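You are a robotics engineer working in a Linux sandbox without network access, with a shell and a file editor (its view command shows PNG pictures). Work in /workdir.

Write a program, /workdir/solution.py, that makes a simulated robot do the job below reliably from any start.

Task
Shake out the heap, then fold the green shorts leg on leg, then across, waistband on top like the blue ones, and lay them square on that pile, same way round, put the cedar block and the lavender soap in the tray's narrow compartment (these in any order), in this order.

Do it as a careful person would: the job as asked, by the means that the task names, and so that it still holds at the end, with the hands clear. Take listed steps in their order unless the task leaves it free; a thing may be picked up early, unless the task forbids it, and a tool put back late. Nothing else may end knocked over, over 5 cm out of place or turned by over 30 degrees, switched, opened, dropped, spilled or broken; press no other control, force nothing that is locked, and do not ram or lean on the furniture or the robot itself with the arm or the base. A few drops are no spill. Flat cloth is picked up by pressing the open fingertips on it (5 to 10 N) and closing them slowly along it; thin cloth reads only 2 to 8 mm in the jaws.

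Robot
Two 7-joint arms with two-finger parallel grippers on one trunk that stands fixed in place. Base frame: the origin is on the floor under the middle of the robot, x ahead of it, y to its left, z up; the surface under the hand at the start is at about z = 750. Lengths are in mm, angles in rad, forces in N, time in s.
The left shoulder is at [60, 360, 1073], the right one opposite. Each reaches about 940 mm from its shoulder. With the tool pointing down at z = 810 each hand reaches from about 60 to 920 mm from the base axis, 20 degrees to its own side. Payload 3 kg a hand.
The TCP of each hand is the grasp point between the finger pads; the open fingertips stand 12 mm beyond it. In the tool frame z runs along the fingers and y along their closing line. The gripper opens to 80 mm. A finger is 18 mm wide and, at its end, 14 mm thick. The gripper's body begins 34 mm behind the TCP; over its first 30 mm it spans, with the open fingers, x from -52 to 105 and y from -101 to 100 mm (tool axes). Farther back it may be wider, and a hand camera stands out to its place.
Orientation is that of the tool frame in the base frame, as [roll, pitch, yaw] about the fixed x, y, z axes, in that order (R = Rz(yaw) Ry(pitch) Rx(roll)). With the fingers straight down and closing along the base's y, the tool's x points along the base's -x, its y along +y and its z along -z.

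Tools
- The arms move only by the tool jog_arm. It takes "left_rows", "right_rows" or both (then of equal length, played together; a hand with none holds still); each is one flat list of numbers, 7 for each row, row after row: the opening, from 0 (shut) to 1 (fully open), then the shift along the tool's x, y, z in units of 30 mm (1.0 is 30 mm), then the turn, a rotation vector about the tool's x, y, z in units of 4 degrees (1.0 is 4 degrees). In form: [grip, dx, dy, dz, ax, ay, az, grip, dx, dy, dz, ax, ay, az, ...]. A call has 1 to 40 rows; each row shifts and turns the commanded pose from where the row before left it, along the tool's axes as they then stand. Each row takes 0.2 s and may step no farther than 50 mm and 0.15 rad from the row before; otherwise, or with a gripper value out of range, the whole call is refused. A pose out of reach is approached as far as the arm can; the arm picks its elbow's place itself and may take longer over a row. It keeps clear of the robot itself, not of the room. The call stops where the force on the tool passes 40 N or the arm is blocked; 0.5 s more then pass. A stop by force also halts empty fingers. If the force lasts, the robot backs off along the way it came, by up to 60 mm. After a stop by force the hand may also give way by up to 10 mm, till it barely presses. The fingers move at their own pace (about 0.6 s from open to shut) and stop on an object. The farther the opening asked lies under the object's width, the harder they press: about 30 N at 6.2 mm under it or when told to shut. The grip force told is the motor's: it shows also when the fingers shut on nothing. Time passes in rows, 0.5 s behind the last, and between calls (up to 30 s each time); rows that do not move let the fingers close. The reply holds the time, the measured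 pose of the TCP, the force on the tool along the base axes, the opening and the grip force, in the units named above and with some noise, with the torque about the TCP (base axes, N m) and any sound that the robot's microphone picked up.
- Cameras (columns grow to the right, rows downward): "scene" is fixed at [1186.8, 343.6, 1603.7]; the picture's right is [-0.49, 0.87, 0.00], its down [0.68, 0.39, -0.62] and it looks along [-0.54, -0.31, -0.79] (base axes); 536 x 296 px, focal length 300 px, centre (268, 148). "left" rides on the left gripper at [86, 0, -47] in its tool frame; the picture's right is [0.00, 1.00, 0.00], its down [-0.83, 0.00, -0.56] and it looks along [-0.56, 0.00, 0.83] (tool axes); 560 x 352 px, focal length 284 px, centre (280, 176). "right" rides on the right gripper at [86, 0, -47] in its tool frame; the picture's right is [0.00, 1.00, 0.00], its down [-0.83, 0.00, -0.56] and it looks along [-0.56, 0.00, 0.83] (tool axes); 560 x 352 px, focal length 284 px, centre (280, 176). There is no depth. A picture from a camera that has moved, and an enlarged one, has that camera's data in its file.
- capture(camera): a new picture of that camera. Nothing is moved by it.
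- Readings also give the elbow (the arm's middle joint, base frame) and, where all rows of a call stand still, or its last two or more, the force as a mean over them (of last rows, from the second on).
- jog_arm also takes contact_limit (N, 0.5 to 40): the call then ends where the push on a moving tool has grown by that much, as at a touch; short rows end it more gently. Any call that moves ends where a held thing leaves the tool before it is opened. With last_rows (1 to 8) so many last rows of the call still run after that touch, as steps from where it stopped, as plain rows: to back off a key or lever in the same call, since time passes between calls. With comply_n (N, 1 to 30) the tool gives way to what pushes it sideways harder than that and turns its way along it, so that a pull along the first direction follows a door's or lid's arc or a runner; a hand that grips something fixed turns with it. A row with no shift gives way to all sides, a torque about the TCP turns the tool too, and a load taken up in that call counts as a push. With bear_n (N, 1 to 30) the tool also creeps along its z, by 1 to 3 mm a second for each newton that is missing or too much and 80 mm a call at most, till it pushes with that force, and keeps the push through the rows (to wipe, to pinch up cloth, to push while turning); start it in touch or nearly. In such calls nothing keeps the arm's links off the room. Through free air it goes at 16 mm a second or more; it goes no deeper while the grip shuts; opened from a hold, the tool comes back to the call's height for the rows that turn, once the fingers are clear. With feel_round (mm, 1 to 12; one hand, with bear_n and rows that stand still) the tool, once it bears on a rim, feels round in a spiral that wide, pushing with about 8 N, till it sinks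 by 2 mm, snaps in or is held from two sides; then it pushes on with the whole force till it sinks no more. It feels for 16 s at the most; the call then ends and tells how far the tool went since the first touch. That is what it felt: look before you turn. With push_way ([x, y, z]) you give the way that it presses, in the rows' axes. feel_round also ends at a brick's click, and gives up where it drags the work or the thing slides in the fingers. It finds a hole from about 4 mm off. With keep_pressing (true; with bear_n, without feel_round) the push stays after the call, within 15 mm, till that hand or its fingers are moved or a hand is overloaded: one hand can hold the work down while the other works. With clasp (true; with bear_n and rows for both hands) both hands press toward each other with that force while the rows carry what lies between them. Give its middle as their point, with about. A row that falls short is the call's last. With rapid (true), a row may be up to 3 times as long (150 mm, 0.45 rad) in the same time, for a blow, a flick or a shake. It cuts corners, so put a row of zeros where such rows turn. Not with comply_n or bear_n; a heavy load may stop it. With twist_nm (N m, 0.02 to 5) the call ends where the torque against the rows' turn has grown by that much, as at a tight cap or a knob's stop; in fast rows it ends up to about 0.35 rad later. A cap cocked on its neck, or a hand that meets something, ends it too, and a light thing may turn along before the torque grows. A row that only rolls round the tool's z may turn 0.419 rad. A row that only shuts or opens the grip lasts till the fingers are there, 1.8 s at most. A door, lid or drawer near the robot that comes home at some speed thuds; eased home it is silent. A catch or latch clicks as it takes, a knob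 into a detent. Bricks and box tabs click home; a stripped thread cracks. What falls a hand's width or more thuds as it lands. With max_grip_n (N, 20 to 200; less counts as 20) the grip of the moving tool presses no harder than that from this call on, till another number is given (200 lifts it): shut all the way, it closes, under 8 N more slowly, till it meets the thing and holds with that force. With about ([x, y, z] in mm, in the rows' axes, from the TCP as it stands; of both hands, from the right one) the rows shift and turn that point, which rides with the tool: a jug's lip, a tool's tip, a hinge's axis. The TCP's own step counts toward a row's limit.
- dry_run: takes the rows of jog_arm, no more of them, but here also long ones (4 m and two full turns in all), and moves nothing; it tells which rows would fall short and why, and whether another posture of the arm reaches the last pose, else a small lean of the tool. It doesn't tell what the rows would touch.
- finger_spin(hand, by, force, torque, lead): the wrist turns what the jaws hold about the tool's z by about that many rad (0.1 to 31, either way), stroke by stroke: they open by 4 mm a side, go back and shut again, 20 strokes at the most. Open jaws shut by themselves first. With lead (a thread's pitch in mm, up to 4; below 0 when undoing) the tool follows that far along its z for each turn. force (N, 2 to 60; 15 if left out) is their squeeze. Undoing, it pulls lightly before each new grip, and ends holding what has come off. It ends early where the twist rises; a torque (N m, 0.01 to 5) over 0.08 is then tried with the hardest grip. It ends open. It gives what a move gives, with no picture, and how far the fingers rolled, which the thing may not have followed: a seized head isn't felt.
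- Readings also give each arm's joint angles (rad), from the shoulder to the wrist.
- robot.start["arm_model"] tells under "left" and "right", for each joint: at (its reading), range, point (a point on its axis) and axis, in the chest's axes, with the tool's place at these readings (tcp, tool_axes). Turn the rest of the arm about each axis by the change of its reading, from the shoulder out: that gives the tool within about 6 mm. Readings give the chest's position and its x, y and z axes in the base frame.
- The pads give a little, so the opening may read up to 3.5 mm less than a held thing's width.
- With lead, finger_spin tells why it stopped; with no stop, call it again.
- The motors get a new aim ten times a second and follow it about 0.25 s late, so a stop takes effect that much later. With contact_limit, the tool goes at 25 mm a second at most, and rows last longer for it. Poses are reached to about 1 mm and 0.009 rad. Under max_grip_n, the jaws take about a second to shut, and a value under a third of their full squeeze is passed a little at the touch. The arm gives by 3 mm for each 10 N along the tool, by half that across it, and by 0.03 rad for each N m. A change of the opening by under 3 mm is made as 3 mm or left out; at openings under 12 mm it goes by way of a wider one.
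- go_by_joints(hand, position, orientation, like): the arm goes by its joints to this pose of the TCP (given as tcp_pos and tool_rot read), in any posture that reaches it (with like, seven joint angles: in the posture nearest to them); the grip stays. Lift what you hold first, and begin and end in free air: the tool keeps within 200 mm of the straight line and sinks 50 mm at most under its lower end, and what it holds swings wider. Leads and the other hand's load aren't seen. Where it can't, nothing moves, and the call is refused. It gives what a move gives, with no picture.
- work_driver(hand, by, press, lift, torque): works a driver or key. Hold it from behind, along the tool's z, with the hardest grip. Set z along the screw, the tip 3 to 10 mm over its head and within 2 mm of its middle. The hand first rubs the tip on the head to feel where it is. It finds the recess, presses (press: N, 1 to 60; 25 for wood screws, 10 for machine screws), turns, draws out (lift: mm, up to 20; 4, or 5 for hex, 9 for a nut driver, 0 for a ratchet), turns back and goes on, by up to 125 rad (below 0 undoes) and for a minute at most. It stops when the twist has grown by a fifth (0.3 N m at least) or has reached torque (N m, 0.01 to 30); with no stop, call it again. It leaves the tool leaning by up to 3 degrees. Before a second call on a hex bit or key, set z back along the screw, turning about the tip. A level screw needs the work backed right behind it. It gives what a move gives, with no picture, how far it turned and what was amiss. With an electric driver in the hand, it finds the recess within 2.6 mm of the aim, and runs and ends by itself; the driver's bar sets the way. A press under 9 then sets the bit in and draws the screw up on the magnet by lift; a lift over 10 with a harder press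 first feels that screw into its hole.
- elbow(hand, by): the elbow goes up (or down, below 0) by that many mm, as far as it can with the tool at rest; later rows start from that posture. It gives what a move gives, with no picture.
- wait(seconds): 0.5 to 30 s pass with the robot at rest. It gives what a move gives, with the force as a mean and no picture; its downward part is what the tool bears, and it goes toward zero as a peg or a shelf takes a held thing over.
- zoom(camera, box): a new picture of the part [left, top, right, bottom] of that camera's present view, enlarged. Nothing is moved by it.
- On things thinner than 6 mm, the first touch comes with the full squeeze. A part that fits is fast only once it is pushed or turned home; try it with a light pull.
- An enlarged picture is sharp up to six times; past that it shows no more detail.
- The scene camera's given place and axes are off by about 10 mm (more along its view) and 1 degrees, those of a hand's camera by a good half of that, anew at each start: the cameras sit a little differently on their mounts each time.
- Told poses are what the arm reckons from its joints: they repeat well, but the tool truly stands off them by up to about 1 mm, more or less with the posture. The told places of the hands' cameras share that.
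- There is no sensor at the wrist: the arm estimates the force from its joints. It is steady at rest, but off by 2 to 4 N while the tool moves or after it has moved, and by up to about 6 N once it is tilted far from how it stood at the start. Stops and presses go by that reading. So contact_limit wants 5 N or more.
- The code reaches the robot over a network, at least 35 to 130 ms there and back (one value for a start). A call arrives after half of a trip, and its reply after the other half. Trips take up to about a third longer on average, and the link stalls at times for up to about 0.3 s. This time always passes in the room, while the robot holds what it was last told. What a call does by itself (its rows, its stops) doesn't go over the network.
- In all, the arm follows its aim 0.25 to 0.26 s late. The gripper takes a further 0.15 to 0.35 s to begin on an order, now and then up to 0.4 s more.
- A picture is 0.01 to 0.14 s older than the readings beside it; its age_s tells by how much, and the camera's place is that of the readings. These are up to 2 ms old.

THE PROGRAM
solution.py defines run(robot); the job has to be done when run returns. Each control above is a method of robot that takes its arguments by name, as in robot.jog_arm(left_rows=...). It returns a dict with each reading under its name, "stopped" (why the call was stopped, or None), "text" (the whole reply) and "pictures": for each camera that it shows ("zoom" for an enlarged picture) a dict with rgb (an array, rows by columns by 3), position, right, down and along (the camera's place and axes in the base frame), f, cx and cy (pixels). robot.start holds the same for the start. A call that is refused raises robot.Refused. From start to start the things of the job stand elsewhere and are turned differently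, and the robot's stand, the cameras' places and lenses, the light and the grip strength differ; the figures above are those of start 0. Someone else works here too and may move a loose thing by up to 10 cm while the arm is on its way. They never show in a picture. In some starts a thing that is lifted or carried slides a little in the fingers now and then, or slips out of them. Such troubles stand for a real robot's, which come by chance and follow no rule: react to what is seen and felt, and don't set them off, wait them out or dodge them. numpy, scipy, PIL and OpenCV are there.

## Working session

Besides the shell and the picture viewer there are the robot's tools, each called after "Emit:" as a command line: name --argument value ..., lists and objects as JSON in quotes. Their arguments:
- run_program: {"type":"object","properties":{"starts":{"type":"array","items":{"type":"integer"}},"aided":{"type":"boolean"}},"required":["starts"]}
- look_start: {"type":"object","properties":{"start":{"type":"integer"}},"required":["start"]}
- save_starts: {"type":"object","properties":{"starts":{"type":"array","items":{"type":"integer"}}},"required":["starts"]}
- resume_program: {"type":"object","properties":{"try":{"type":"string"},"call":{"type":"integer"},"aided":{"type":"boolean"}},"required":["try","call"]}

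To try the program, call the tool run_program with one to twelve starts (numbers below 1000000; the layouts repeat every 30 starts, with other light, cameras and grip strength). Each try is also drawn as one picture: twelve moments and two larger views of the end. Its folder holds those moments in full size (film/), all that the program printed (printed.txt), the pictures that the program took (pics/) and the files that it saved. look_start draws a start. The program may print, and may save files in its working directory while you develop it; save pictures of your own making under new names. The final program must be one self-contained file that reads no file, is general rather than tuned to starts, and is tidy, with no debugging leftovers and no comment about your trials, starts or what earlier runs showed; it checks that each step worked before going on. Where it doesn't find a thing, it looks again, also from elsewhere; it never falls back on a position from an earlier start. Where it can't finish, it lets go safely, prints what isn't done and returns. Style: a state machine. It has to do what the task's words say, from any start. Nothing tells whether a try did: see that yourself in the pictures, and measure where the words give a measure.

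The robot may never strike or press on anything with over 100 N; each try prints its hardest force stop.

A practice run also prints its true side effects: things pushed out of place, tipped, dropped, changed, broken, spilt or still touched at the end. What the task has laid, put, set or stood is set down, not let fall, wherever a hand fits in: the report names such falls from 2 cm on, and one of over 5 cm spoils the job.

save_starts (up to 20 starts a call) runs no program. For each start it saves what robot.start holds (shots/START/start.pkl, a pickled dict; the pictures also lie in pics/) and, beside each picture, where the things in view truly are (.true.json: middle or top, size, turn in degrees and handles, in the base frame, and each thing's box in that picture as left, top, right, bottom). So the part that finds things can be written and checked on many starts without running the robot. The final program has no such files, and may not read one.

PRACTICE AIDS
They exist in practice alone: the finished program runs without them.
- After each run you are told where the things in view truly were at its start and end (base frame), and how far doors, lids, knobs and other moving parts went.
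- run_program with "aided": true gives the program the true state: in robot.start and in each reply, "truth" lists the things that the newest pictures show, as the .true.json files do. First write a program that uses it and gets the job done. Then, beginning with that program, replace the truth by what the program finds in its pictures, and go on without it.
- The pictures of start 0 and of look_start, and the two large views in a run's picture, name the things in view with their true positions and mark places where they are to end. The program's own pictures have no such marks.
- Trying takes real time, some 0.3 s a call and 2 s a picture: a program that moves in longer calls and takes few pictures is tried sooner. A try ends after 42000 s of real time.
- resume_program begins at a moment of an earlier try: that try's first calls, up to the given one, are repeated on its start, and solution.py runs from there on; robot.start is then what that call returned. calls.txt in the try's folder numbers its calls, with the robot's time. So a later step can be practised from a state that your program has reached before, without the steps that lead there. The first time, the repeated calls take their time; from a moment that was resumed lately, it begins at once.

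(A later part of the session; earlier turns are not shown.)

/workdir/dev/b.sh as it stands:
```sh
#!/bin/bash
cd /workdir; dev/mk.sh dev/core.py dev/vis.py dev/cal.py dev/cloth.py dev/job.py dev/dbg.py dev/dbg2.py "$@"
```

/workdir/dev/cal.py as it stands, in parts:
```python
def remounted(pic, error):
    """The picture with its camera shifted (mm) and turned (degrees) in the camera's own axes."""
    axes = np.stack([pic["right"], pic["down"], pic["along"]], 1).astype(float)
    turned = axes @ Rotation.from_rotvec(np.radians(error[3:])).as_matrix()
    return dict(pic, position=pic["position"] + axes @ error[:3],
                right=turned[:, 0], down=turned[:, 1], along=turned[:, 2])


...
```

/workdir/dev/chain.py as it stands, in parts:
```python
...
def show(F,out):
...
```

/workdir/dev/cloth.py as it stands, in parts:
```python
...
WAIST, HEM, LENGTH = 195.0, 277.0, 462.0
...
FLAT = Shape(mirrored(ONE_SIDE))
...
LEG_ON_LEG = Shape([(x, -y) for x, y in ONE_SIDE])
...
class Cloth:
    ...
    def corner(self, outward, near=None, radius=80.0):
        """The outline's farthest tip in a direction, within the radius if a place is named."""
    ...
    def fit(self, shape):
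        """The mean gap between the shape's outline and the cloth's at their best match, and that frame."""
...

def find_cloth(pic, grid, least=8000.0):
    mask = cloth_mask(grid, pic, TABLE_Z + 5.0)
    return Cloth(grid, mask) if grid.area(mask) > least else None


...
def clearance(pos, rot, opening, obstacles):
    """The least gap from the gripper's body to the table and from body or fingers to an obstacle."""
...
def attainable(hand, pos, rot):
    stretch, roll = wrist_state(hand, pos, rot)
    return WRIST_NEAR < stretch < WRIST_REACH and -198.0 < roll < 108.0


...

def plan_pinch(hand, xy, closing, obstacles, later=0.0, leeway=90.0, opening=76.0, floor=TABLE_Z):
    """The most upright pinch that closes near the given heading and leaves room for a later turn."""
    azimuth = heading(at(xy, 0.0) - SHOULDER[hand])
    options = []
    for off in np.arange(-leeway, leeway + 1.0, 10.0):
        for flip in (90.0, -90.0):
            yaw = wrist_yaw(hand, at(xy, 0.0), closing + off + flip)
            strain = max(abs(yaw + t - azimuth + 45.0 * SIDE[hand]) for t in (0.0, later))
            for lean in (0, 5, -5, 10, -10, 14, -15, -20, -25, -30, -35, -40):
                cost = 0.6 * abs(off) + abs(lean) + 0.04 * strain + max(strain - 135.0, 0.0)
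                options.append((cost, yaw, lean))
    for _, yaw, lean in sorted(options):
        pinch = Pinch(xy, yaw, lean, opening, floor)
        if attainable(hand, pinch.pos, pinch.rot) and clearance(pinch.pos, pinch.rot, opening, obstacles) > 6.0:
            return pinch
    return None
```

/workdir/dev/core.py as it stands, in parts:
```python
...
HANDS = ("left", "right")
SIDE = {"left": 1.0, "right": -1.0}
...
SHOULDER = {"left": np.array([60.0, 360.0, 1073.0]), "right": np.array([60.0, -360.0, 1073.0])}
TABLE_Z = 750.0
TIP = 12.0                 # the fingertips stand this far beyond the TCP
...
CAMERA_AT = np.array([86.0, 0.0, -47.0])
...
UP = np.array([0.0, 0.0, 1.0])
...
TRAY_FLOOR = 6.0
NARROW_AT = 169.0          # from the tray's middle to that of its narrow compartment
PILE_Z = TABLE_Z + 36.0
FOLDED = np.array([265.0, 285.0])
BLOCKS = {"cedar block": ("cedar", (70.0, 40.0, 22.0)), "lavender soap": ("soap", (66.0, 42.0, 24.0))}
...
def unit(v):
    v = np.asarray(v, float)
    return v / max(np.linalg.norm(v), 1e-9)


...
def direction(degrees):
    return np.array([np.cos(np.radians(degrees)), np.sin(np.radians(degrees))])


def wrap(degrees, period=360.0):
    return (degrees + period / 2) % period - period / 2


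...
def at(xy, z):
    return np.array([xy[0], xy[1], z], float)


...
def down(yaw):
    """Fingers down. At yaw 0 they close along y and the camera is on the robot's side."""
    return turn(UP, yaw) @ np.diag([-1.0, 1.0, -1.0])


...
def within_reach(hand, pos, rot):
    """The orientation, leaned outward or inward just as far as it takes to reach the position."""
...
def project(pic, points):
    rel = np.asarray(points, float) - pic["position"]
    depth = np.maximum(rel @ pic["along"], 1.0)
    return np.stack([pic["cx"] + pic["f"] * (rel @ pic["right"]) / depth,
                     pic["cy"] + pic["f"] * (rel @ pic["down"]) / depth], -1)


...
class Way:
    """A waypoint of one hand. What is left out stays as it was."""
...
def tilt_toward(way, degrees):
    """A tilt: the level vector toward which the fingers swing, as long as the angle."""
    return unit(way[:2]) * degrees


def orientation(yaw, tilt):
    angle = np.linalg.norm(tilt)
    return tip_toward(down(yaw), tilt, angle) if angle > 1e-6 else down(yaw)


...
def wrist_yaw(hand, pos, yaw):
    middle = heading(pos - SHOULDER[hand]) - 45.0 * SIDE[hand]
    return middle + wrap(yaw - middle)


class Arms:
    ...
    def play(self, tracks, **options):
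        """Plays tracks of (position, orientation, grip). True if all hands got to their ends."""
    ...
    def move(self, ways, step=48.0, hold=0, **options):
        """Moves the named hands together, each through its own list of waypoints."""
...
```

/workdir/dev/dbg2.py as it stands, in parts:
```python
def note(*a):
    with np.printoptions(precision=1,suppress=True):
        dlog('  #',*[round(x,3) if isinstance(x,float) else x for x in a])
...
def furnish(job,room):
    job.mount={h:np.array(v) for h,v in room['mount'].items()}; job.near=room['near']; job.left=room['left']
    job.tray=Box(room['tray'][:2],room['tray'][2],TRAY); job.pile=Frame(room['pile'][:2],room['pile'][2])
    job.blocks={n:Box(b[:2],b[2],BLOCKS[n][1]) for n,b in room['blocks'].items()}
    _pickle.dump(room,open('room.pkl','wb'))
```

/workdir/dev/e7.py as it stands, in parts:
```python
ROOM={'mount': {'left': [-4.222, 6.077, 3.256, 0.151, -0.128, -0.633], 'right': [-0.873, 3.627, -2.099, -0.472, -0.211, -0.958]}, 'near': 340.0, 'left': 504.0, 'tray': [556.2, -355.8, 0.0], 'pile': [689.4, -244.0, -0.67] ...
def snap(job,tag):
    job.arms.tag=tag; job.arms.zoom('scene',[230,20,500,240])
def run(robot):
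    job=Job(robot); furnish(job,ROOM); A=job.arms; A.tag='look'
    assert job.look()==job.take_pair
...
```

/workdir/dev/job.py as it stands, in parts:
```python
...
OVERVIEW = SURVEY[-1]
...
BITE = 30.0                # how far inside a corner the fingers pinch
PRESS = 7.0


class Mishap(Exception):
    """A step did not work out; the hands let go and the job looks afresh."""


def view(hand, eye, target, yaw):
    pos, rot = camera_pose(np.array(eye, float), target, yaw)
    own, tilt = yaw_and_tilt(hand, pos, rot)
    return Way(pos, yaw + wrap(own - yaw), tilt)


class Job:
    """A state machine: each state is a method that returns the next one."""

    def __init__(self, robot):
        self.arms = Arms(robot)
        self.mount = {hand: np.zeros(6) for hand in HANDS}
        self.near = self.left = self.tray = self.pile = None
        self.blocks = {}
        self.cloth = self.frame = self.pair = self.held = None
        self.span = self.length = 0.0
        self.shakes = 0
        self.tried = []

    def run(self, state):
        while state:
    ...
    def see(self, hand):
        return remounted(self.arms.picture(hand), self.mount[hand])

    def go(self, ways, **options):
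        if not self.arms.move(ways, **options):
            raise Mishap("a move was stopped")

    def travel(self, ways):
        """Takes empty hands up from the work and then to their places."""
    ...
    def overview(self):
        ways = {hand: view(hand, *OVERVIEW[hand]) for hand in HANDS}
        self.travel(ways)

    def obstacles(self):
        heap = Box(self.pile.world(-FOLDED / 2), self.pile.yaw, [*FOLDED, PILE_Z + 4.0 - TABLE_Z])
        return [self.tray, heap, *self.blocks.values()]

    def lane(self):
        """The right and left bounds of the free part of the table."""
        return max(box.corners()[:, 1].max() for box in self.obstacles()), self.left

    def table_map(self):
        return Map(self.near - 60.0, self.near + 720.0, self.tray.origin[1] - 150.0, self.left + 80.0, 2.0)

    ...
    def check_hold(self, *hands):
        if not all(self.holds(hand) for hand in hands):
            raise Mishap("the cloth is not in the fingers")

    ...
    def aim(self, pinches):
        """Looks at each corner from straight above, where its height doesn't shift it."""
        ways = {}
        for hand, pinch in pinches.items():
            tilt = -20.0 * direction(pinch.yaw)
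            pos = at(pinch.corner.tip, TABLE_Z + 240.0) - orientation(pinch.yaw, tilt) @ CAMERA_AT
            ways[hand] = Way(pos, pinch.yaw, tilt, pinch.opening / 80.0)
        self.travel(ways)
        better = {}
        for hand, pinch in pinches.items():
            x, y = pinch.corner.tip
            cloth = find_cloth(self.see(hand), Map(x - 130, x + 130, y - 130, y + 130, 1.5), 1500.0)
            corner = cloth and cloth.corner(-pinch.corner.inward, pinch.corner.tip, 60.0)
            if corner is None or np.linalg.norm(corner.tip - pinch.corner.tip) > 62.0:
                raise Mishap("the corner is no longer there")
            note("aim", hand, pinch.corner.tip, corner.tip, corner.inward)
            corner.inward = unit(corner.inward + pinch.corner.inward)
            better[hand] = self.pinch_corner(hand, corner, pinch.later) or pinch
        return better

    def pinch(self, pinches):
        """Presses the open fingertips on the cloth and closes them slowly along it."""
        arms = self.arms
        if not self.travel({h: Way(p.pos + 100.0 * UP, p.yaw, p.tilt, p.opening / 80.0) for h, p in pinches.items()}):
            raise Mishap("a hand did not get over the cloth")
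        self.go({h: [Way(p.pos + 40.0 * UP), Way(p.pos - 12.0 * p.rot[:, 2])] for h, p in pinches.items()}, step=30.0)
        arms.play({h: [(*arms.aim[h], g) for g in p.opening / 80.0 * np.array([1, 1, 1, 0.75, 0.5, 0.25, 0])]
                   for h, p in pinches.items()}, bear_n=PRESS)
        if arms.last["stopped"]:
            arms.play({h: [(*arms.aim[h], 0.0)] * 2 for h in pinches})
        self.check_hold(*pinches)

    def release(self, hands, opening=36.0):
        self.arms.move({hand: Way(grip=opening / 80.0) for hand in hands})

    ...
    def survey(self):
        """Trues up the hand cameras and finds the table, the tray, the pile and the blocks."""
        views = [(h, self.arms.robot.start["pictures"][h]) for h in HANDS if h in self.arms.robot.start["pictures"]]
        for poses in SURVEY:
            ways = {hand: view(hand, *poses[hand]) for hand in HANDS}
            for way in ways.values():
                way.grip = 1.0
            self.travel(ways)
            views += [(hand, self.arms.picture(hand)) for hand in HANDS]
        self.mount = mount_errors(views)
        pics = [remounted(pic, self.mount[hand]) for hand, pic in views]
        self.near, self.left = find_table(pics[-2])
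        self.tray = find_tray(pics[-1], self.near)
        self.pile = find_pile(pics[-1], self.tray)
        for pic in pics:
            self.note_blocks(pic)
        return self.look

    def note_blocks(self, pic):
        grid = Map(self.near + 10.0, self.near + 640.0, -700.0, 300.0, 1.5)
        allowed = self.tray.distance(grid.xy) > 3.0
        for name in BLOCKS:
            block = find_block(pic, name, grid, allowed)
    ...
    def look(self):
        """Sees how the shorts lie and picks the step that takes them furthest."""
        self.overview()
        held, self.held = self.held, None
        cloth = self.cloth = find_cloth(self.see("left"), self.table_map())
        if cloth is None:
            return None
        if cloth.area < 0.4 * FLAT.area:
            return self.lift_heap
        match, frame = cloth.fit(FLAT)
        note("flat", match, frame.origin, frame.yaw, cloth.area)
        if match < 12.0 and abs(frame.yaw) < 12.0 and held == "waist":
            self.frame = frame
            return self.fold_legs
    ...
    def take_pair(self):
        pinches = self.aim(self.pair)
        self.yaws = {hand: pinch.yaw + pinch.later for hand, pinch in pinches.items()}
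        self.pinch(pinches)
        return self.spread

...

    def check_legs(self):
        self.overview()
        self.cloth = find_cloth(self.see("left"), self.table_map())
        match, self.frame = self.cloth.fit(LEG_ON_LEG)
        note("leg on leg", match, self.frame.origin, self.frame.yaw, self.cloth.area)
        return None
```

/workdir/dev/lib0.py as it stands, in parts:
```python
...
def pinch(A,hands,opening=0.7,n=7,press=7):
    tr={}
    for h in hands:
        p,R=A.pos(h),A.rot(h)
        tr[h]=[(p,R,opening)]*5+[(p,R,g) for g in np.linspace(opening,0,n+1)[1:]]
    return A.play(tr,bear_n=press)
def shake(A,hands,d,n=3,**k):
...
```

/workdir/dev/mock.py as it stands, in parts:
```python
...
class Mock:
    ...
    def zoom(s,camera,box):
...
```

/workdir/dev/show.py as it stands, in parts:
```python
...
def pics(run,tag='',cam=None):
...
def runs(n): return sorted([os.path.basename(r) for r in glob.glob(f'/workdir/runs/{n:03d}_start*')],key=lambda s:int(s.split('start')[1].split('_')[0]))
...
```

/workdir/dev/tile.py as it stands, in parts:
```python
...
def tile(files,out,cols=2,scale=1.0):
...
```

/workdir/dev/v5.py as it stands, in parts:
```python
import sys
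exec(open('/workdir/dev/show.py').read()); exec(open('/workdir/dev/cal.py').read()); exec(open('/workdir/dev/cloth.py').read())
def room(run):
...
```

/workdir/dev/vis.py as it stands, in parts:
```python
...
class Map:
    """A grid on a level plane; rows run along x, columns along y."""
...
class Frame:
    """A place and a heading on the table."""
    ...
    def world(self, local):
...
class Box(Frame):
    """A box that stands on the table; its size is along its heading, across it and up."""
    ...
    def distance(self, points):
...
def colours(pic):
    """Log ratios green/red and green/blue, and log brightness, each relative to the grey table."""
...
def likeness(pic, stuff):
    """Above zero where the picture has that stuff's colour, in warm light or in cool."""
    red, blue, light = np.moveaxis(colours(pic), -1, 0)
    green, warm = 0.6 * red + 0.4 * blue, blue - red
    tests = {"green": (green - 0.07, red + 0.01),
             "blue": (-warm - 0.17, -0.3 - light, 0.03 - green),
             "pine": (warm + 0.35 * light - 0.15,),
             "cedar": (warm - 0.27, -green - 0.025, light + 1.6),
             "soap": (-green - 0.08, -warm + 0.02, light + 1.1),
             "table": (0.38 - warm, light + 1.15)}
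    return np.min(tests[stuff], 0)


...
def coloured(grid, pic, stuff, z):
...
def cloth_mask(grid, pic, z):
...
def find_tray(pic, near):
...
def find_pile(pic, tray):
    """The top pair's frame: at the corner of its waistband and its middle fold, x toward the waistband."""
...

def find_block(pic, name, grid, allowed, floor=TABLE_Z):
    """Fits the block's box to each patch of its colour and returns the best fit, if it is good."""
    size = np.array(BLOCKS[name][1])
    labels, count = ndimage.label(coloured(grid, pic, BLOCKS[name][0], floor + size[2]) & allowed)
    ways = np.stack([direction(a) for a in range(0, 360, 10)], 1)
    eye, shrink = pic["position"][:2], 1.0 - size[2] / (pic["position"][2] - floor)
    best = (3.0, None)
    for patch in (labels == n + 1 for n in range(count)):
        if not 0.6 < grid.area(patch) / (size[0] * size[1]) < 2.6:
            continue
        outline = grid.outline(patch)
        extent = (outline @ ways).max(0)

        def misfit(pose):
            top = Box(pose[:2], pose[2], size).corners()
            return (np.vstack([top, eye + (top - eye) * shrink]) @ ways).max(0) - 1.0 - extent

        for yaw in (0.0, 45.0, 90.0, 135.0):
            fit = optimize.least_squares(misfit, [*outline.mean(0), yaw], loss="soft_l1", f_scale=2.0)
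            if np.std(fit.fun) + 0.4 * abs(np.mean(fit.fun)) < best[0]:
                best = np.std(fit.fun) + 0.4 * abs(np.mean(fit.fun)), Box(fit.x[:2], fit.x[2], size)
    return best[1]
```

View /workdir/dev/v.png

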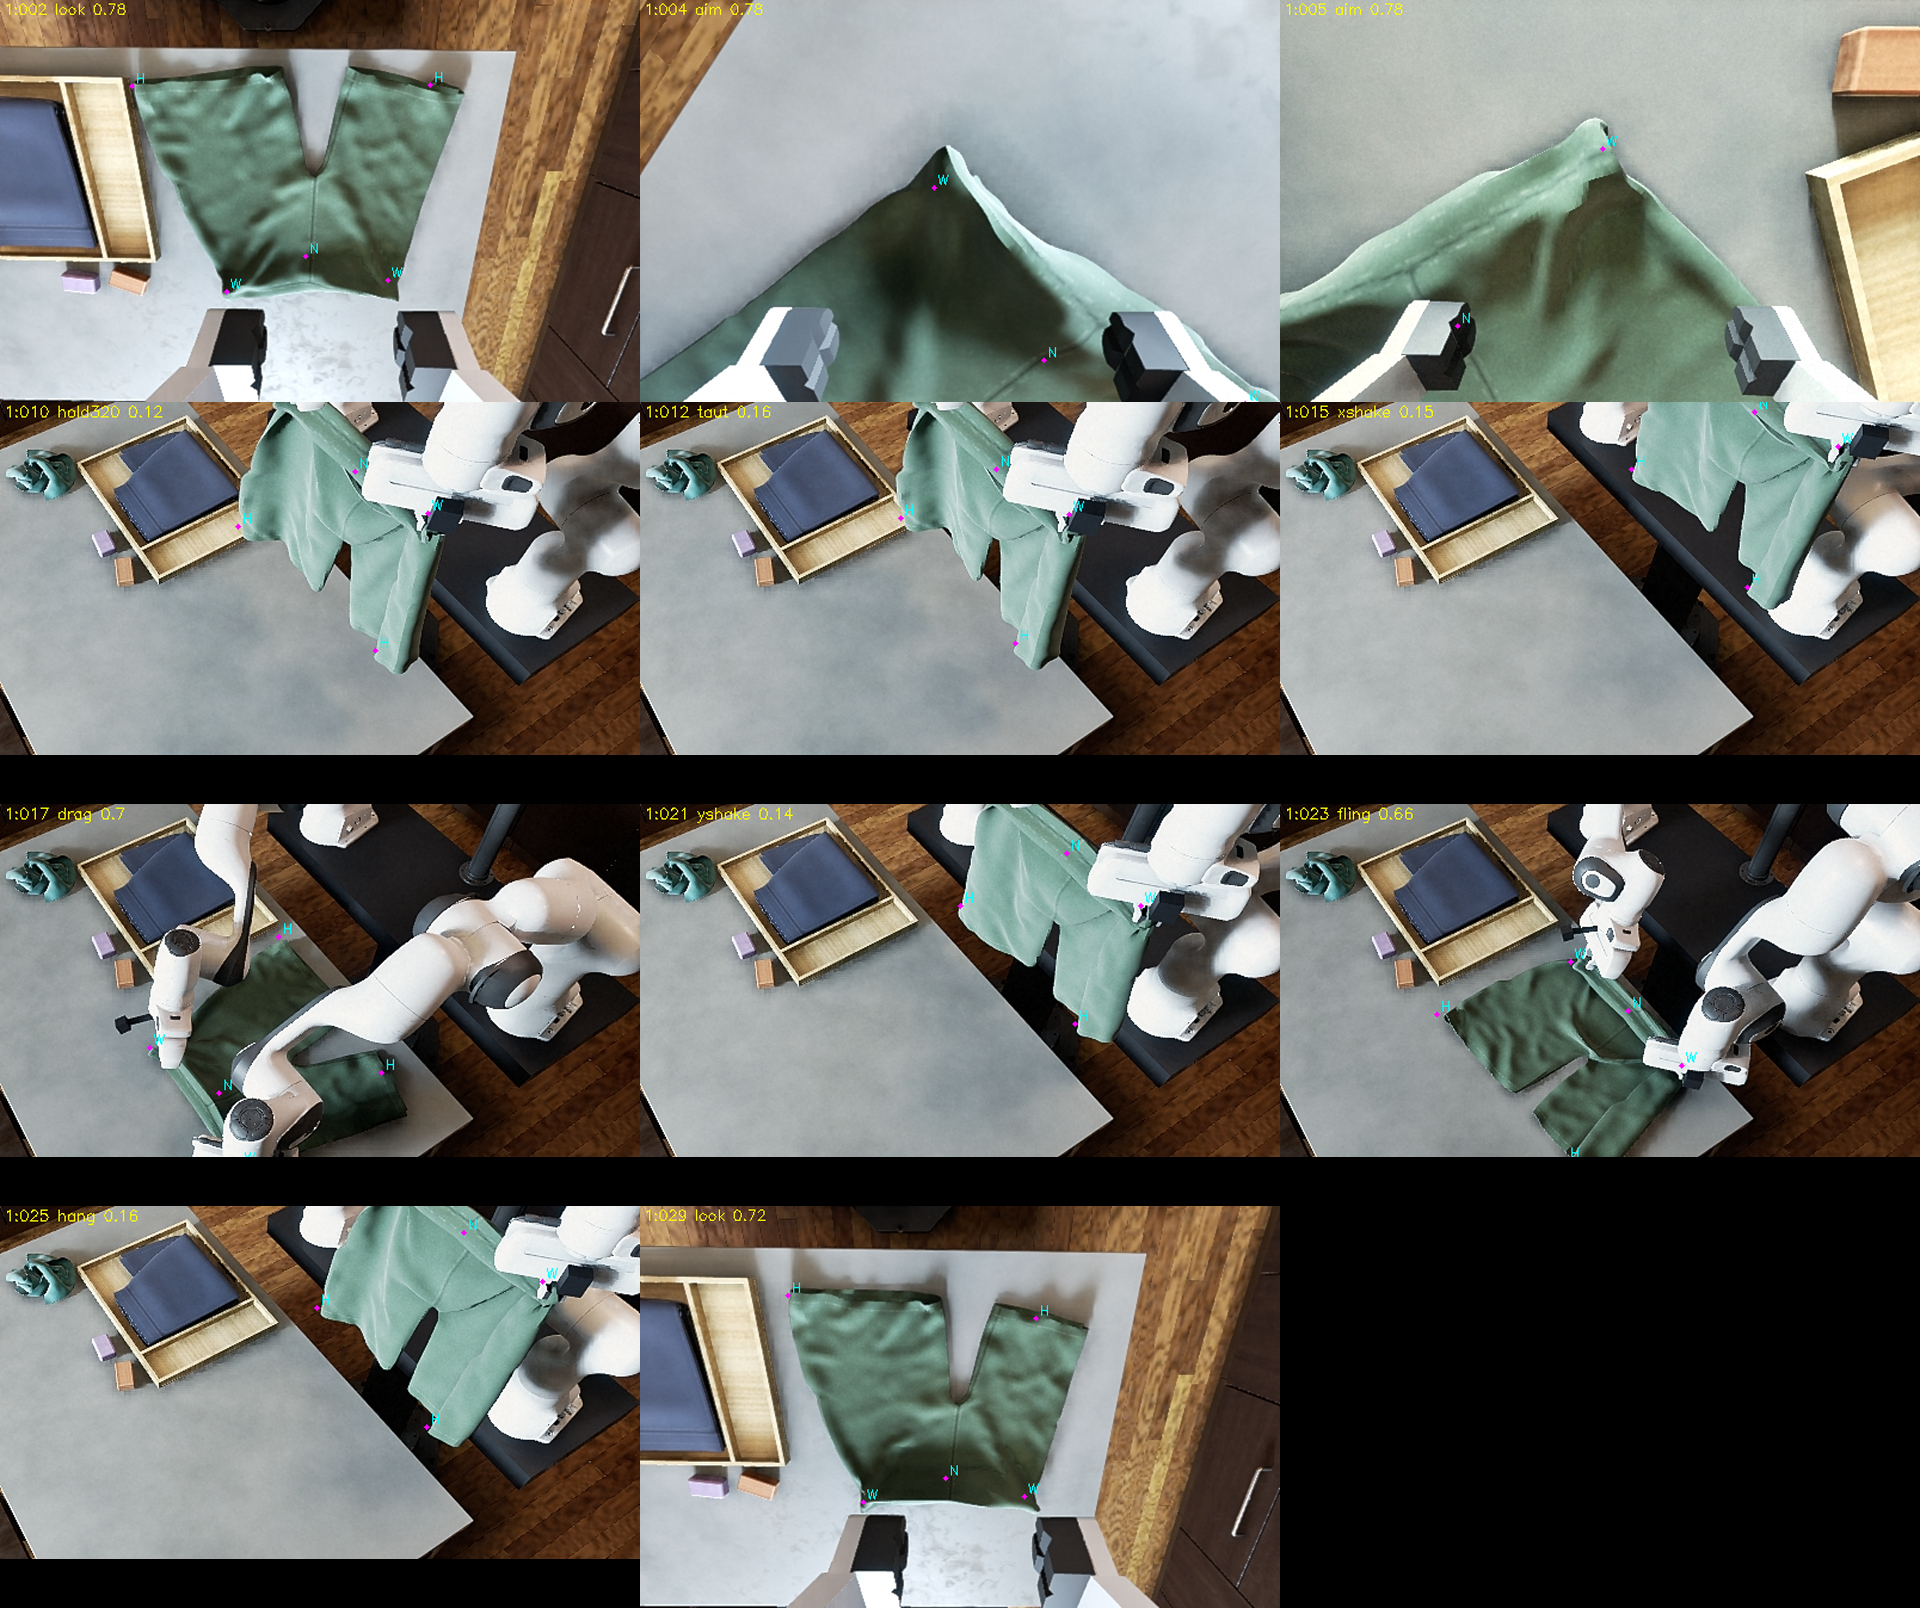

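```bash
cd /workdir; python3 - <<'E'
s=open('dev/job.py').read()
a=s.index('    def check_legs(')
s=s[:a]+'''    def check_legs(self):
        self.cloth = self.see_cloth(True)
        match, self.frame = self.cloth.fit(LEG_ON_LEG)
        note("leg on leg", match, self.frame.origin, self.frame.yaw, self.cloth.area)
        return self.fold_across if match < 22.0 else self.look

    def fold_across(self):
        """Picks the shorts up along the line of the cross fold, so that both halves hang down."""
        frame, local = self.frame, self.frame.local(self.cloth.outline)
        waist = np.median(local[(local[:, 0] > -90.0) & (abs(local[:, 1] + WAIST / 2) < 60.0), 0])
        line = waist - FOLD_AT
        band = local[abs(local[:, 0] - line - 8.0) < 14.0, 1]
        edges = {"left": np.median(band[band > -100.0]), "right": np.median(band[band < -100.0])}
        closing, inset, press = self.variant
        pinches = {h: plan_pinch(h, frame.world([line, edges[h] - inset * SIDE[h]]), frame.yaw + closing * SIDE[h],
                                 self.obstacles(), leeway=0.0, facing=frame.yaw - 90.0 * SIDE[h]) for h in HANDS}
        note("across", waist, edges, {h: (p.xy, p.yaw, p.tilt) if p else None for h, p in pinches.items()})
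        self.see_pile()
        self.pinch(pinches, press)
        self.yaws = {h: pinches[h].yaw - frame.yaw + self.pile.yaw for h in HANDS}
        self.across = {h: edges[h] - inset * SIDE[h] - edges["left"] for h in HANDS}
        self.go({h: [Way(pinches[h].pos + 100.0 * UP), Way(at(pinches[h].xy, PILE_Z + SWING[0][1]))] for h in HANDS}, hold=3)
        self.check_hold(*HANDS)
        return self.lay_on_pile

    def see_pile(self):
        pic = self.see("right")
        tray = find_tray(pic, self.near)
        pile = tray and find_pile(pic, tray)
        if pile:
            self.tray, self.pile = tray, pile

    def lay_on_pile(self):
        """Swings the hanging halves out over the pile and lays them down, the fold last."""
        arms = self.arms

        def place(hand, ahead, height):
            return at(self.pile.world([ahead - FOLD_AT + FOLD_BITE, self.across[hand]]), PILE_Z + height)

        tilts = {"left": tilt_toward(place("left", 150.0, 0.0) - SHOULDER["left"], 30.0), "right": np.array([20.0, 0.0])}
        self.go({h: Way(place(h, *SWING[0]), self.yaws[h], tilts[h]) for h in HANDS}, step=30.0, hold=8)
        self.check_hold(*HANDS)
        snap(self, "hang")
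        arms.play({h: [(place(h, *step), within_reach(h, place(h, *step), orientation(self.yaws[h], tilts[h])), 0.0)
                       for step in SWING[1:]] for h in HANDS}, rapid=True)
        snap(self, "laid")
        self.release(HANDS, 30.0)
        self.go({h: Way(arms.aim[h][0] + at(self.pile.axes[0] * -45.0, 35.0)) for h in HANDS}, step=20.0)
        return self.check_pile

    def check_pile(self):
        self.overview()
        x, y = self.tray.origin
        cloth = find_cloth(self.see("right"), Map(x - 260, x + 260, y - 320, y + 320, 1.5), z=PILE_Z + 15.0)
        local = self.pile.local(cloth.outline)
        note("packet", local.min(0), local.max(0), cloth.area)
        for box in ([140, 20, 420, 196], [140, 120, 420, 296]):
            self.arms.zoom("right", box)
        return self.stow

    def find_loose(self, name):
        """Looks for a block from several places till it is seen."""
        grid = Map(self.near + 10.0, self.near + 640.0, -700.0, 300.0, 1.5)
        allowed = self.tray.distance(grid.xy) > 3.0
        for eye in ([380.0, 120.0, 1080.0], [330.0, 300.0, 1150.0], [330.0, -60.0, 1150.0]):
            eye = np.array([self.near + eye[0], self.tray.origin[1] + eye[1], eye[2]])
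            self.travel({"right": view("right", eye, at(eye[:2] + [0.0, 60.0], TABLE_Z), 90.0)})
            pic = self.see("right")
            self.note_blocks(pic)
            block = find_block(pic, name, grid, allowed)
            if block:
                return block
        return None

    def stow(self):
        """Takes the next block and sets it down in the narrow compartment."""
        arms = self.arms
        if not self.loose:
            return self.finish
        name = self.loose[0]
        block = self.find_loose(name)
        spot = Frame(self.tray.world([BLOCK_SPOTS[name], NARROW_AT]), self.tray.yaw)
        stack = Box(self.pile.world(-FOLDED / 2), self.pile.yaw, [*FOLDED + 20.0, PILE_Z + 34.0 - TABLE_Z])
        others = [self.tray, stack] + [box for other, box in self.blocks.items() if other != name]
        for _ in range(3):
            carry = plan_carry(block, spot, others, [stack])
            note("carry", name, block.origin, block.yaw, carry.__dict__)
            self.travel({"right": Way(carry.take.pos + 110.0 * UP, carry.take.yaw, carry.take.tilt, carry.take.grip)})
            x, y = block.origin
            grid = Map(x - 160, x + 160, y - 160, y + 160, 1.0)
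            seen = find_block(self.see("right"), name, grid, self.tray.distance(grid.xy) > 1.0)
            note("seen", seen and (seen.origin, seen.yaw))
            moved = np.linalg.norm(seen.origin - block.origin)
            block = seen
            if moved < 8.0:
                break
        carry = plan_carry(block, spot, others, [stack])
        take, put = carry.take, carry.put
        self.go({"right": Way(take.pos + 32.0 * UP, take.yaw, take.tilt, take.grip)}, step=30.0)
        self.go({"right": Way(take.pos)}, step=5.0, contact_limit=8.0)
        arms.move({"right": Way(grip=0.0)}, hold=1)
        self.go({"right": [Way(take.pos + 120.0 * UP), Way(put.pos + 120.0 * UP, put.yaw, put.tilt), Way(put.pos + 30.0 * UP)]})
        snap(self, "over")
        arms.move({"right": Way(put.pos - 3.0 * UP)}, step=4.0, contact_limit=6.0)
        arms.move({"right": Way(grip=take.grip)})
        self.go({"right": Way(put.pos + 100.0 * UP)}, step=35.0)
        self.see("right")
        self.loose.pop(0)
        self.blocks.pop(name)
        return self.stow

    def finish(self):
        self.overview()
        self.see("right")
        return None
'''
s=s.replace('''    def obstacles(self):''','''    def see_cloth(self, from_far):
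        """The shorts on the table. Raised parts show truest from straight above them."""
        middle = np.mean(self.lane())
        far = ([self.near + 400.0, middle, 1330.0], [self.near + 205.0, middle, TABLE_Z], -180.0)
        self.travel({"left": view("left", *(far if from_far else OVERVIEW["left"])),
                     "right": view("right", *OVERVIEW["right"])})
        return find_cloth(self.see("left"), self.table_map())

    def obstacles(self):''')
s=s.replace('''        self.overview()
        held, self.held = self.held, None
        cloth = self.cloth = find_cloth(self.see("left"), self.table_map())
''','''        held, self.held = self.held, None
        cloth = self.cloth = self.see_cloth(held is not None)
''')
s=s.replace("def pinch(self, pinches):","def pinch(self, pinches, press=PRESS):").replace("bear_n=PRESS","bear_n=press")
s=s.replace("        self.tried = []\n","        self.tried = []\n        self.loose = list(BLOCKS)\n")
s=s.replace("PRESS = 7.0\n","""PRESS = 7.0
FOLD_AT = 264.0            # from the waist to the cross fold
FOLD_BITE = 8.0
SWING = [(-76, 307), (41, 318), (157, 328), (146, 230), (143, 117), (92, 93), (61, 69), (31, 46), (0, 24)]
BLOCK_SPOTS = {"cedar block": -45.0, "lavender soap": 75.0}
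""")
s=s.replace("        self.pinch(pinches)\n        ways = {}","        pinches = self.aim(pinches)\n        self.pinch(pinches)\n        ways = {}")
s=s.replace("    return Way(pos, yaw + wrap(own - yaw), tilt)","    return Way(pos, yaw + wrap(own - yaw), tilt, 1.0)")
s=s.replace("""            ways = {hand: view(hand, *poses[hand]) for hand in HANDS}
            for way in ways.values():
                way.grip = 1.0
            self.travel(ways)
""","""            self.travel({hand: view(hand, *poses[hand]) for hand in HANDS})
""")
open('dev/job.py','w').write(s)
s=open('dev/cloth.py').read()
s=s.replace('''def find_cloth(pic, grid, least=8000.0):
    mask = cloth_mask(grid, pic, TABLE_Z + 5.0)''','''def find_cloth(pic, grid, least=8000.0, z=TABLE_Z + 5.0):
    mask = cloth_mask(grid, pic, z)''')
s=s.replace("opening=76.0, floor=TABLE_Z):","opening=76.0, floor=TABLE_Z,\n               facing=None):")
s=s.replace("""                options.append((cost, yaw, lean))""","""                if facing is not None and abs(wrap(yaw - facing)) > 100.0:
                    cost += 20.0
                options.append((cost, yaw, lean))""")
s+='''

class Carry:
    """How the right hand takes a block, and how it stands to set it down."""

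    def __init__(self, take, put):
        self.take, self.put = take, put


def plan_carry(block, spot, near_block, near_spot):
    """Grips across the block's width if there is room, else across its length."""
    outward = unit(block.origin - SHOULDER["right"][:2])
    options = [(cost + abs(lean) + 3.0 * side, quarter, spare, flip, lean, side, end)
               for cost, quarter, spare in ((0, 0, 24), (8, 0, 16), (25, 90, 14), (40, 0, 10))
               for flip in (0, 180) for end in (90, -90)
               for lean in (0, -10, 10, -20, -30) for side in (0, 4, 8, 12, 16)]
    for _, quarter, spare, flip, lean, side, end in sorted(options):
        opening = min(block.size[0 if quarter else 1] + spare, 80.0)
        pos = at(block.origin, TABLE_Z + TIP + 5.0 + opening / 2 * np.sin(np.radians(side)))
        yaw = wrist_yaw("right", pos, block.yaw + quarter + flip)
        slant = np.array([lean, side * np.sign(direction(yaw + 90.0) @ outward)])
        take = Way(pos, yaw, slant @ Frame(pos, yaw).axes, opening / 80.0)
        pos = at(spot.origin, pos[2] + TRAY_FLOOR)
        yaw = wrist_yaw("right", pos, spot.yaw + end)
        put = Way(pos, yaw, slant @ Frame(pos, yaw).axes)
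        if all(attainable("right", way.pos, orientation(way.yaw, way.tilt))
               and clearance(way.pos, orientation(way.yaw, way.tilt), opening, boxes) > 4.0
               for way, boxes in ((take, near_block), (put, near_spot))):
            return Carry(take, put)
    return None
'''
open('dev/cloth.py','w').write(s)
s=open('dev/dbg2.py').read()
s+='''def snap(job,tag):
    old=getattr(job.arms,'tag',''); job.arms.tag=tag; job.arms.zoom('scene',[110,20,380,200]); job.arms.tag=old
Way.__repr__=lambda w:f'Way({np.round(w.pos)},{w.yaw:.0f},{np.round(w.tilt)},{w.grip})'
'''
open('dev/dbg2.py','w').write(s)
E
cat > dev/t.py <<'E'
exec(open('/workdir/dev/show.py').read()); exec(open('/workdir/dev/cal.py').read())
np.set_printoptions(precision=2,suppress=True,linewidth=200)
for r in runs(8):
    e=pickle.load(open(f'/workdir/runs/{r}/cal.pkl','rb')); out=[]
    for d in [d for d in pics(r) if d['pic']['f']<300 and d['cam']=='right'][:2]:
        p=remounted(d['pic'],e['right']); C=colours(p)
        for x in d['truth']:
            if x['name'] in('lavender soap','cedar block'):
                u,v=project(p,np.array(x['centre'])+[0,0,11]).astype(int); red,blue,light=np.median(C[v-3:v+4,u-3:u+4].reshape(-1,3),0)
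                out.append((x['name'][0],np.array([.6*red+.4*blue,blue-red,light])))
    print(r[9:],*[f'{a}{b}' for a,b in sorted(out,key=lambda t:t[0])])
E
python3 dev/t.py
```

```text
0 c[-0.04  0.57 -0.02] c[-0.03  0.43  0.26] l[-0.14 -0.11  0.09] l[-0.14 -0.14  0.27]
2 c[-0.04  0.5  -0.05] c[-0.05  0.47  0.07] l[-0.12 -0.07  0.04] l[-0.12 -0.08  0.17]
3 c[-0.08  0.62  0.02] c[-0.07  0.55  0.12] l[-0.19 -0.13  0.09] l[-0.18 -0.14  0.17]
5 c[-0.09  0.64 -0.03] c[-0.08  0.57  0.18] l[-0.19 -0.13  0.07] l[-0.18 -0.15  0.26]
8 c[-0.09  0.67 -0.11] c[-0.09  0.61  0.06] l[-0.18 -0.09  0.02] l[-0.18 -0.12  0.17]
10 c[-0.04  0.53 -0.08] c[-0.04  0.48  0.11] l[-0.13 -0.09  0.02] l[-0.13 -0.11  0.19]
11 c[-0.07  0.61 -0.08] c[-0.07  0.57  0.07] l[-0.17 -0.09  0.02] l[-0.17 -0.13  0.16]
13 c[-0.08  0.61 -0.03] c[-0.07  0.52  0.2 ] l[-0.18 -0.12  0.08] l[-0.18 -0.14  0.25]
17 c[-0.05  0.56 -0.01] c[-0.04  0.45  0.2 ] l[-0.15 -0.13  0.07] l[-0.14 -0.15  0.24]
23 c[-0.09  0.63 -0.04] c[-0.06  0.21 -2.67] l[-0.18 -0.12  0.07] l[-0.03  0.93 -0.22]
26 c[-0.08  0.6   0.  ] c[-0.07  0.5   0.21] l[-0.17 -0.13  0.1 ] l[-0.17 -0.14  0.26]
29 c[-0.1   0.65 -0.06] c[-0.08  0.57  0.19] l[-0.19 -0.11  0.07] l[-0.18 -0.14  0.29]
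```

```bash
cd /workdir; sed -i 's/"cedar": (warm - 0.27, -green - 0.025, light + 1.6)/"cedar": (warm - 0.25, 0.01 - green, light + 1.6)/; s/"soap": (-green - 0.08, -warm + 0.02, light + 1.1)/"soap": (-green - 0.06, 0.14 - warm, light + 1.4)/' dev/vis.py; grep -n '"cedar": \|"soap": ' dev/vis.py; python3 dev/troom.py; grep -c "def fold_across" dev/job.py; grep -c "def plan_carry" dev/cloth.py; grep -c "def snap" dev/dbg2.py
```

```text
76:             "cedar": (warm - 0.25, 0.01 - green, light + 1.6),
77:             "soap": (-green - 0.06, 0.14 - warm, light + 1.4),
0 [342. 502.] tray [-1. -0.] -0.4 pile [-127. -155.] -0.7 ced -1,-2,2 -1,-2,1 -2,0,-1 -3,-2,1 lav -1,-2,2 -2,-1,-0 None -3,-1,-1
2 [338. 504.] tray [5. 0.] 1.0 pile [-132. -156.] 0.0 ced 1,3,1 -1,2,-0 0,-1,-2 None lav None -2,1,-1 None None
3 [340. 500.] tray [0. 1.] 0.0 pile [-129. -157.] -1.3 ced -1,2,1 None -1,-1,-1 -0,1,-1 lav -1,2,3 None -1,-1,1 -0,1,-0
5 [342. 502.] tray [1. 0.] -0.2 pile [-128. -157.] -0.7 ced 0,1,1 -0,-1,1 -1,2,-2 None lav 0,1,-1 -0,1,-1 -1,3,-3 -1,3,-0
8 [340. 500.] tray [ 1. -2.] 0.4 pile [-130. -155.] -0.7 ced -1,1,3 -1,-1,-1 -1,-1,-1 None lav -1,1,1 -1,-1,-1 -0,-0,-1 None
10 [342. 502.] tray [-0. -0.] 0.0 pile [-130. -154.] -1.0 ced -1,2,0 None -2,-1,-2 None lav None -2,0,1 None None
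11 [342. 502.] tray [ 0. -1.] -0.0 pile [-130. -156.] -1.3 ced None -5,0,-0 None None lav 1,1,2 None 0,1,-6 None
13 [336. 504.] tray [ 3. -1.] 0.0 pile [-130. -156.] -1.0 ced 1,3,1 -1,2,1 0,0,-2 None lav 1,1,3 -4,0,11 1,-0,-0 2,1,1
17 [342. 500.] tray [ 0. -3.] 0.0 pile [-128. -154.] -1.3 ced -1,-2,1 -1,-2,1 -1,-2,-2 None lav -1,-1,3 -2,-2,2 -1,-1,1 -1,-2,-1
23 [392. 452.] tray [ 0. -0.] 0.3 pile [-129. -157.] -1.0 ced -0,-1,0 None -0,-0,-2 -0,0,0 lav -1,-1,2 None -0,-1,1 -1,-0,1
26 [340. 500.] tray [ 0. -2.] 0.0 pile [-127. -154.] -1.3 ced -1,-4,0 1,-3,2 None -1,-2,0 lav -1,-3,3 -0,-3,3 -1,0,1 -1,-2,-1
29 [338. 502.] tray [-0.  0.] -0.0 pile [-129. -156.] -1.2 ced None -3,0,3 -2,-0,1 -1,1,1 lav -1,1,0 -2,1,1 -2,0,-1 -1,1,-1
1
1
1
```

```bash
cd /workdir; cat > dev/t.py <<'E'
exec(open('/workdir/dev/show.py').read()); exec(open('/workdir/dev/cal.py').read())
ims=[]
for st,k in ((11,1),(11,3),(11,4),(2,1),(10,1),(10,4),(29,1),(0,4),(3,3),(26,4)):
    r=f'008_start{st}'; e=pickle.load(open(f'/workdir/runs/{r}/cal.pkl','rb')); ds=[d for d in pics(r) if d['pic']['f']<300]
    p=remounted(ds[k]['pic'],e[ds[k]['cam']]); G=Map(680,880,-400,-60,0.9)
    im=G.view(p,p['rgb'],773)[...,::-1].copy()
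    for s,c in(('cedar',(255,0,0)),('soap',(0,255,0))):
        m=coloured(G,p,s,773); cv2.drawContours(im,cv2.findContours(m.astype('u1'),cv2.RETR_LIST,cv2.CHAIN_APPROX_NONE)[0],-1,c,1)
    ims.append(im)
tile(ims,'/workdir/dev/v.png',5)
E
python3 dev/t.py
```

```text
(no output)
```

View /workdir/dev/v.png

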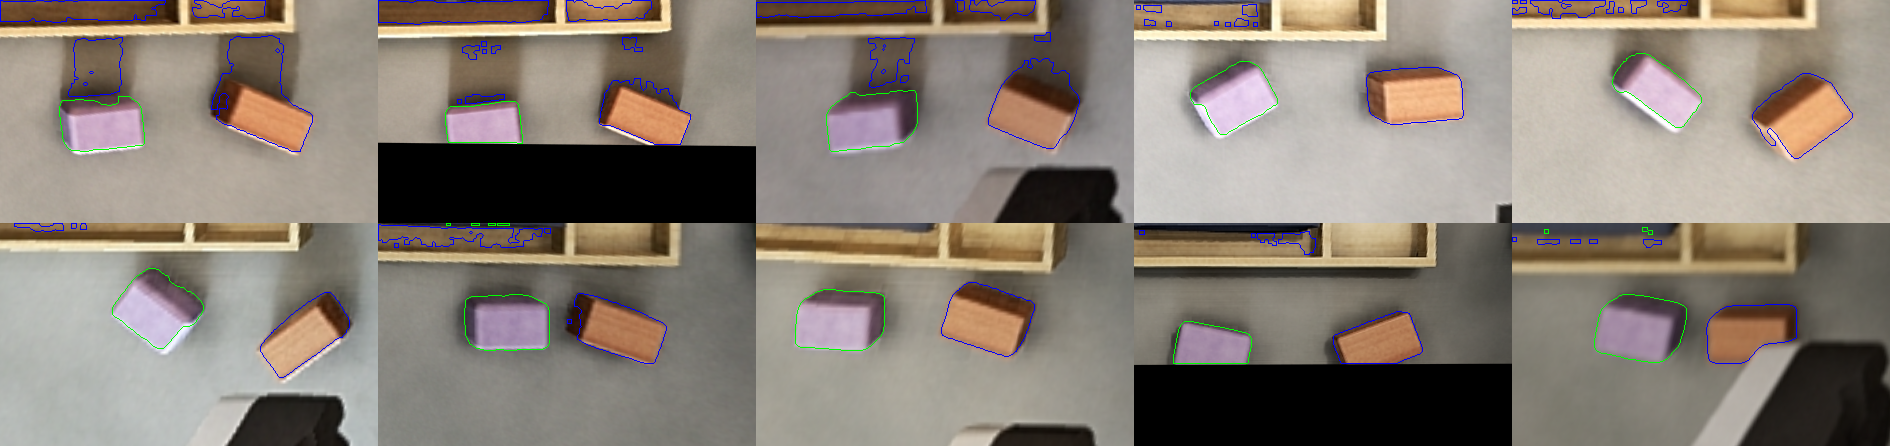

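```bash
cd /workdir; python3 - <<'E'
s=open('dev/vis.py').read()
s=s.replace('"cedar": (warm - 0.25, 0.01 - green, light + 1.6)','"cedar": (warm - 0.25, warm + 0.3 * light - 0.24, 0.01 - green, light + 2.2)')
s=s.replace("def find_block(pic, name, grid, allowed, floor=TABLE_Z):","def find_block(pic, name, grid, allowed, floor=TABLE_Z, tolerance=6.0):").replace("best = (3.0, None)","best = (tolerance, None)")
open('dev/vis.py','w').write(s)
s=open('dev/job.py').read()
a=s.index("            self.travel({\"right\": Way(carry.take.pos + 110.0"); b=s.index("            x, y = block.origin")
s=s[:a]+'''            self.travel({"right": above(block.origin, carry.take.yaw, carry.take.grip)})
'''+s[b:]
s=s.replace('''        self.go({"right": Way(take.pos + 32.0 * UP, take.yaw, take.tilt, take.grip)}, step=30.0)
''','''        self.go({"right": [Way(take.pos + 80.0 * UP, take.yaw, take.tilt, take.grip), Way(take.pos + 30.0 * UP)]}, step=35.0)
''')
a=s.index("        ways = {}\n        for hand, pinch in pinches.items():\n            tilt = -20.0"); b=s.index("        better = {}")
s=s[:a]+'''        self.travel({hand: above(pinch.corner.tip, pinch.yaw, pinch.opening / 80.0) for hand, pinch in pinches.items()})
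'''+s[b:]
s=s.replace('''class Job:''','''def above(xy, yaw, grip):
    """The waypoint that puts a hand's camera straight over a place on the table."""
    tilt = -20.0 * direction(yaw)
    return Way(at(xy, TABLE_Z + 240.0) - orientation(yaw, tilt) @ CAMERA_AT, yaw, tilt, grip)


class Job:''')
open('dev/job.py','w').write(s)
E
python3 dev/troom.py | cut -d' ' -f1,12-
cat > dev/e8.py <<E

ROOM=$(cat dev/room1.txt)
def run(robot):
    job=Job(robot); furnish(job,ROOM); A=job.arms; A.tag='look'
    job.variant=(0.,18.,8.)
    job.cloth=job.see_cloth(True); m,job.frame=job.cloth.fit(FLAT)
    job.run(job.fold_legs,lambda j,n: n in('look','let_go'))
E
dev/b.sh dev/e8.py; MOCKPIC=009_start1/p046 python3 dev/mock.py 1; cut -c1-150 /tmp/mock/log.txt
```

```text
0 ced -1,-1,1 -1,-2,0 -2,-1,-2 -2,-1,-0 lav -1,-2,2 -2,-1,-0 -3,2,-5 -3,-1,-1
2 ced 1,3,1 -0,3,0 1,-2,-5 None lav -1,2,1 -2,1,-1 -1,0,-3 -2,3,1
3 ced -0,3,0 -3,2,-2 -0,-2,-0 0,1,-1 lav -1,2,3 -4,1,3 -1,-1,1 -0,1,-0
5 ced 0,2,1 -0,-0,1 -0,1,-4 -2,-0,5 lav 0,1,-1 -0,1,-1 -1,3,-3 -1,3,-0
8 -0.7 ced 0,2,1 -1,-0,1 0,-2,-0 None lav -1,1,1 -1,-1,-1 -0,-0,-1 1,1,-7
10 ced 0,3,2 None -1,-1,-5 None lav -1,1,3 -2,0,1 -2,-0,-3 -1,1,4
11 -1.3 ced 1,3,0 -2,1,4 -0,-0,2 None lav 1,1,2 -3,0,-2 0,1,-6 -0,1,-3
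13 -1.0 ced 1,5,-1 -1,2,1 2,-1,-1 2,1,-1 lav 1,1,3 -4,0,11 1,-0,-0 2,1,1
17 -1.3 ced -0,-1,2 -1,-2,1 0,-3,-3 0,-2,-0 lav -1,-1,3 -2,-2,2 -1,-1,1 -1,-2,-1
23 -1.0 ced 0,0,0 None 1,-1,-2 0,0,-1 lav -1,-1,2 None -0,-1,1 -1,-0,1
26 -1.3 ced -0,-3,0 1,-2,1 -2,-2,8 -1,-1,0 lav -1,-3,3 -0,-3,3 -1,0,1 -1,-2,-1
29 -1.2 ced -1,2,1 -3,1,2 -1,-1,-1 -1,2,-1 lav -1,1,0 -2,1,1 -2,0,-1 -1,1,-1
call 3 NEAR -17
clock 6.200000000000001 calls 4
[1 2.8s 0r] look L(670 184 1262) g80.0 f(0 0 0) R(534 -340 1126) g80.0 f(0 0 0) | 530 158 751 / 550 50 751 / 561 39 783 / 470 115 752 / 610 37 807 0.2
[2] capture left look
  # legs {'left': (array([795.6, 344.2]), np.float64(43.02827055859248), array([0., 0.])), 'right': (array([412.6, 407.1]), np.float64(202.43356638900
[3 6.2s 0r] fold_legs L(865 409 917) g76.0 f(0 0 0) R(338 408 917) g76.0 f(0 0 0) | 530 158 751 / 550 50 751 / 561 39 783 / 470 115 752 / 610 37 807 0
[4] capture left fold_legs
  # MISHAP the corner is no longer there
```

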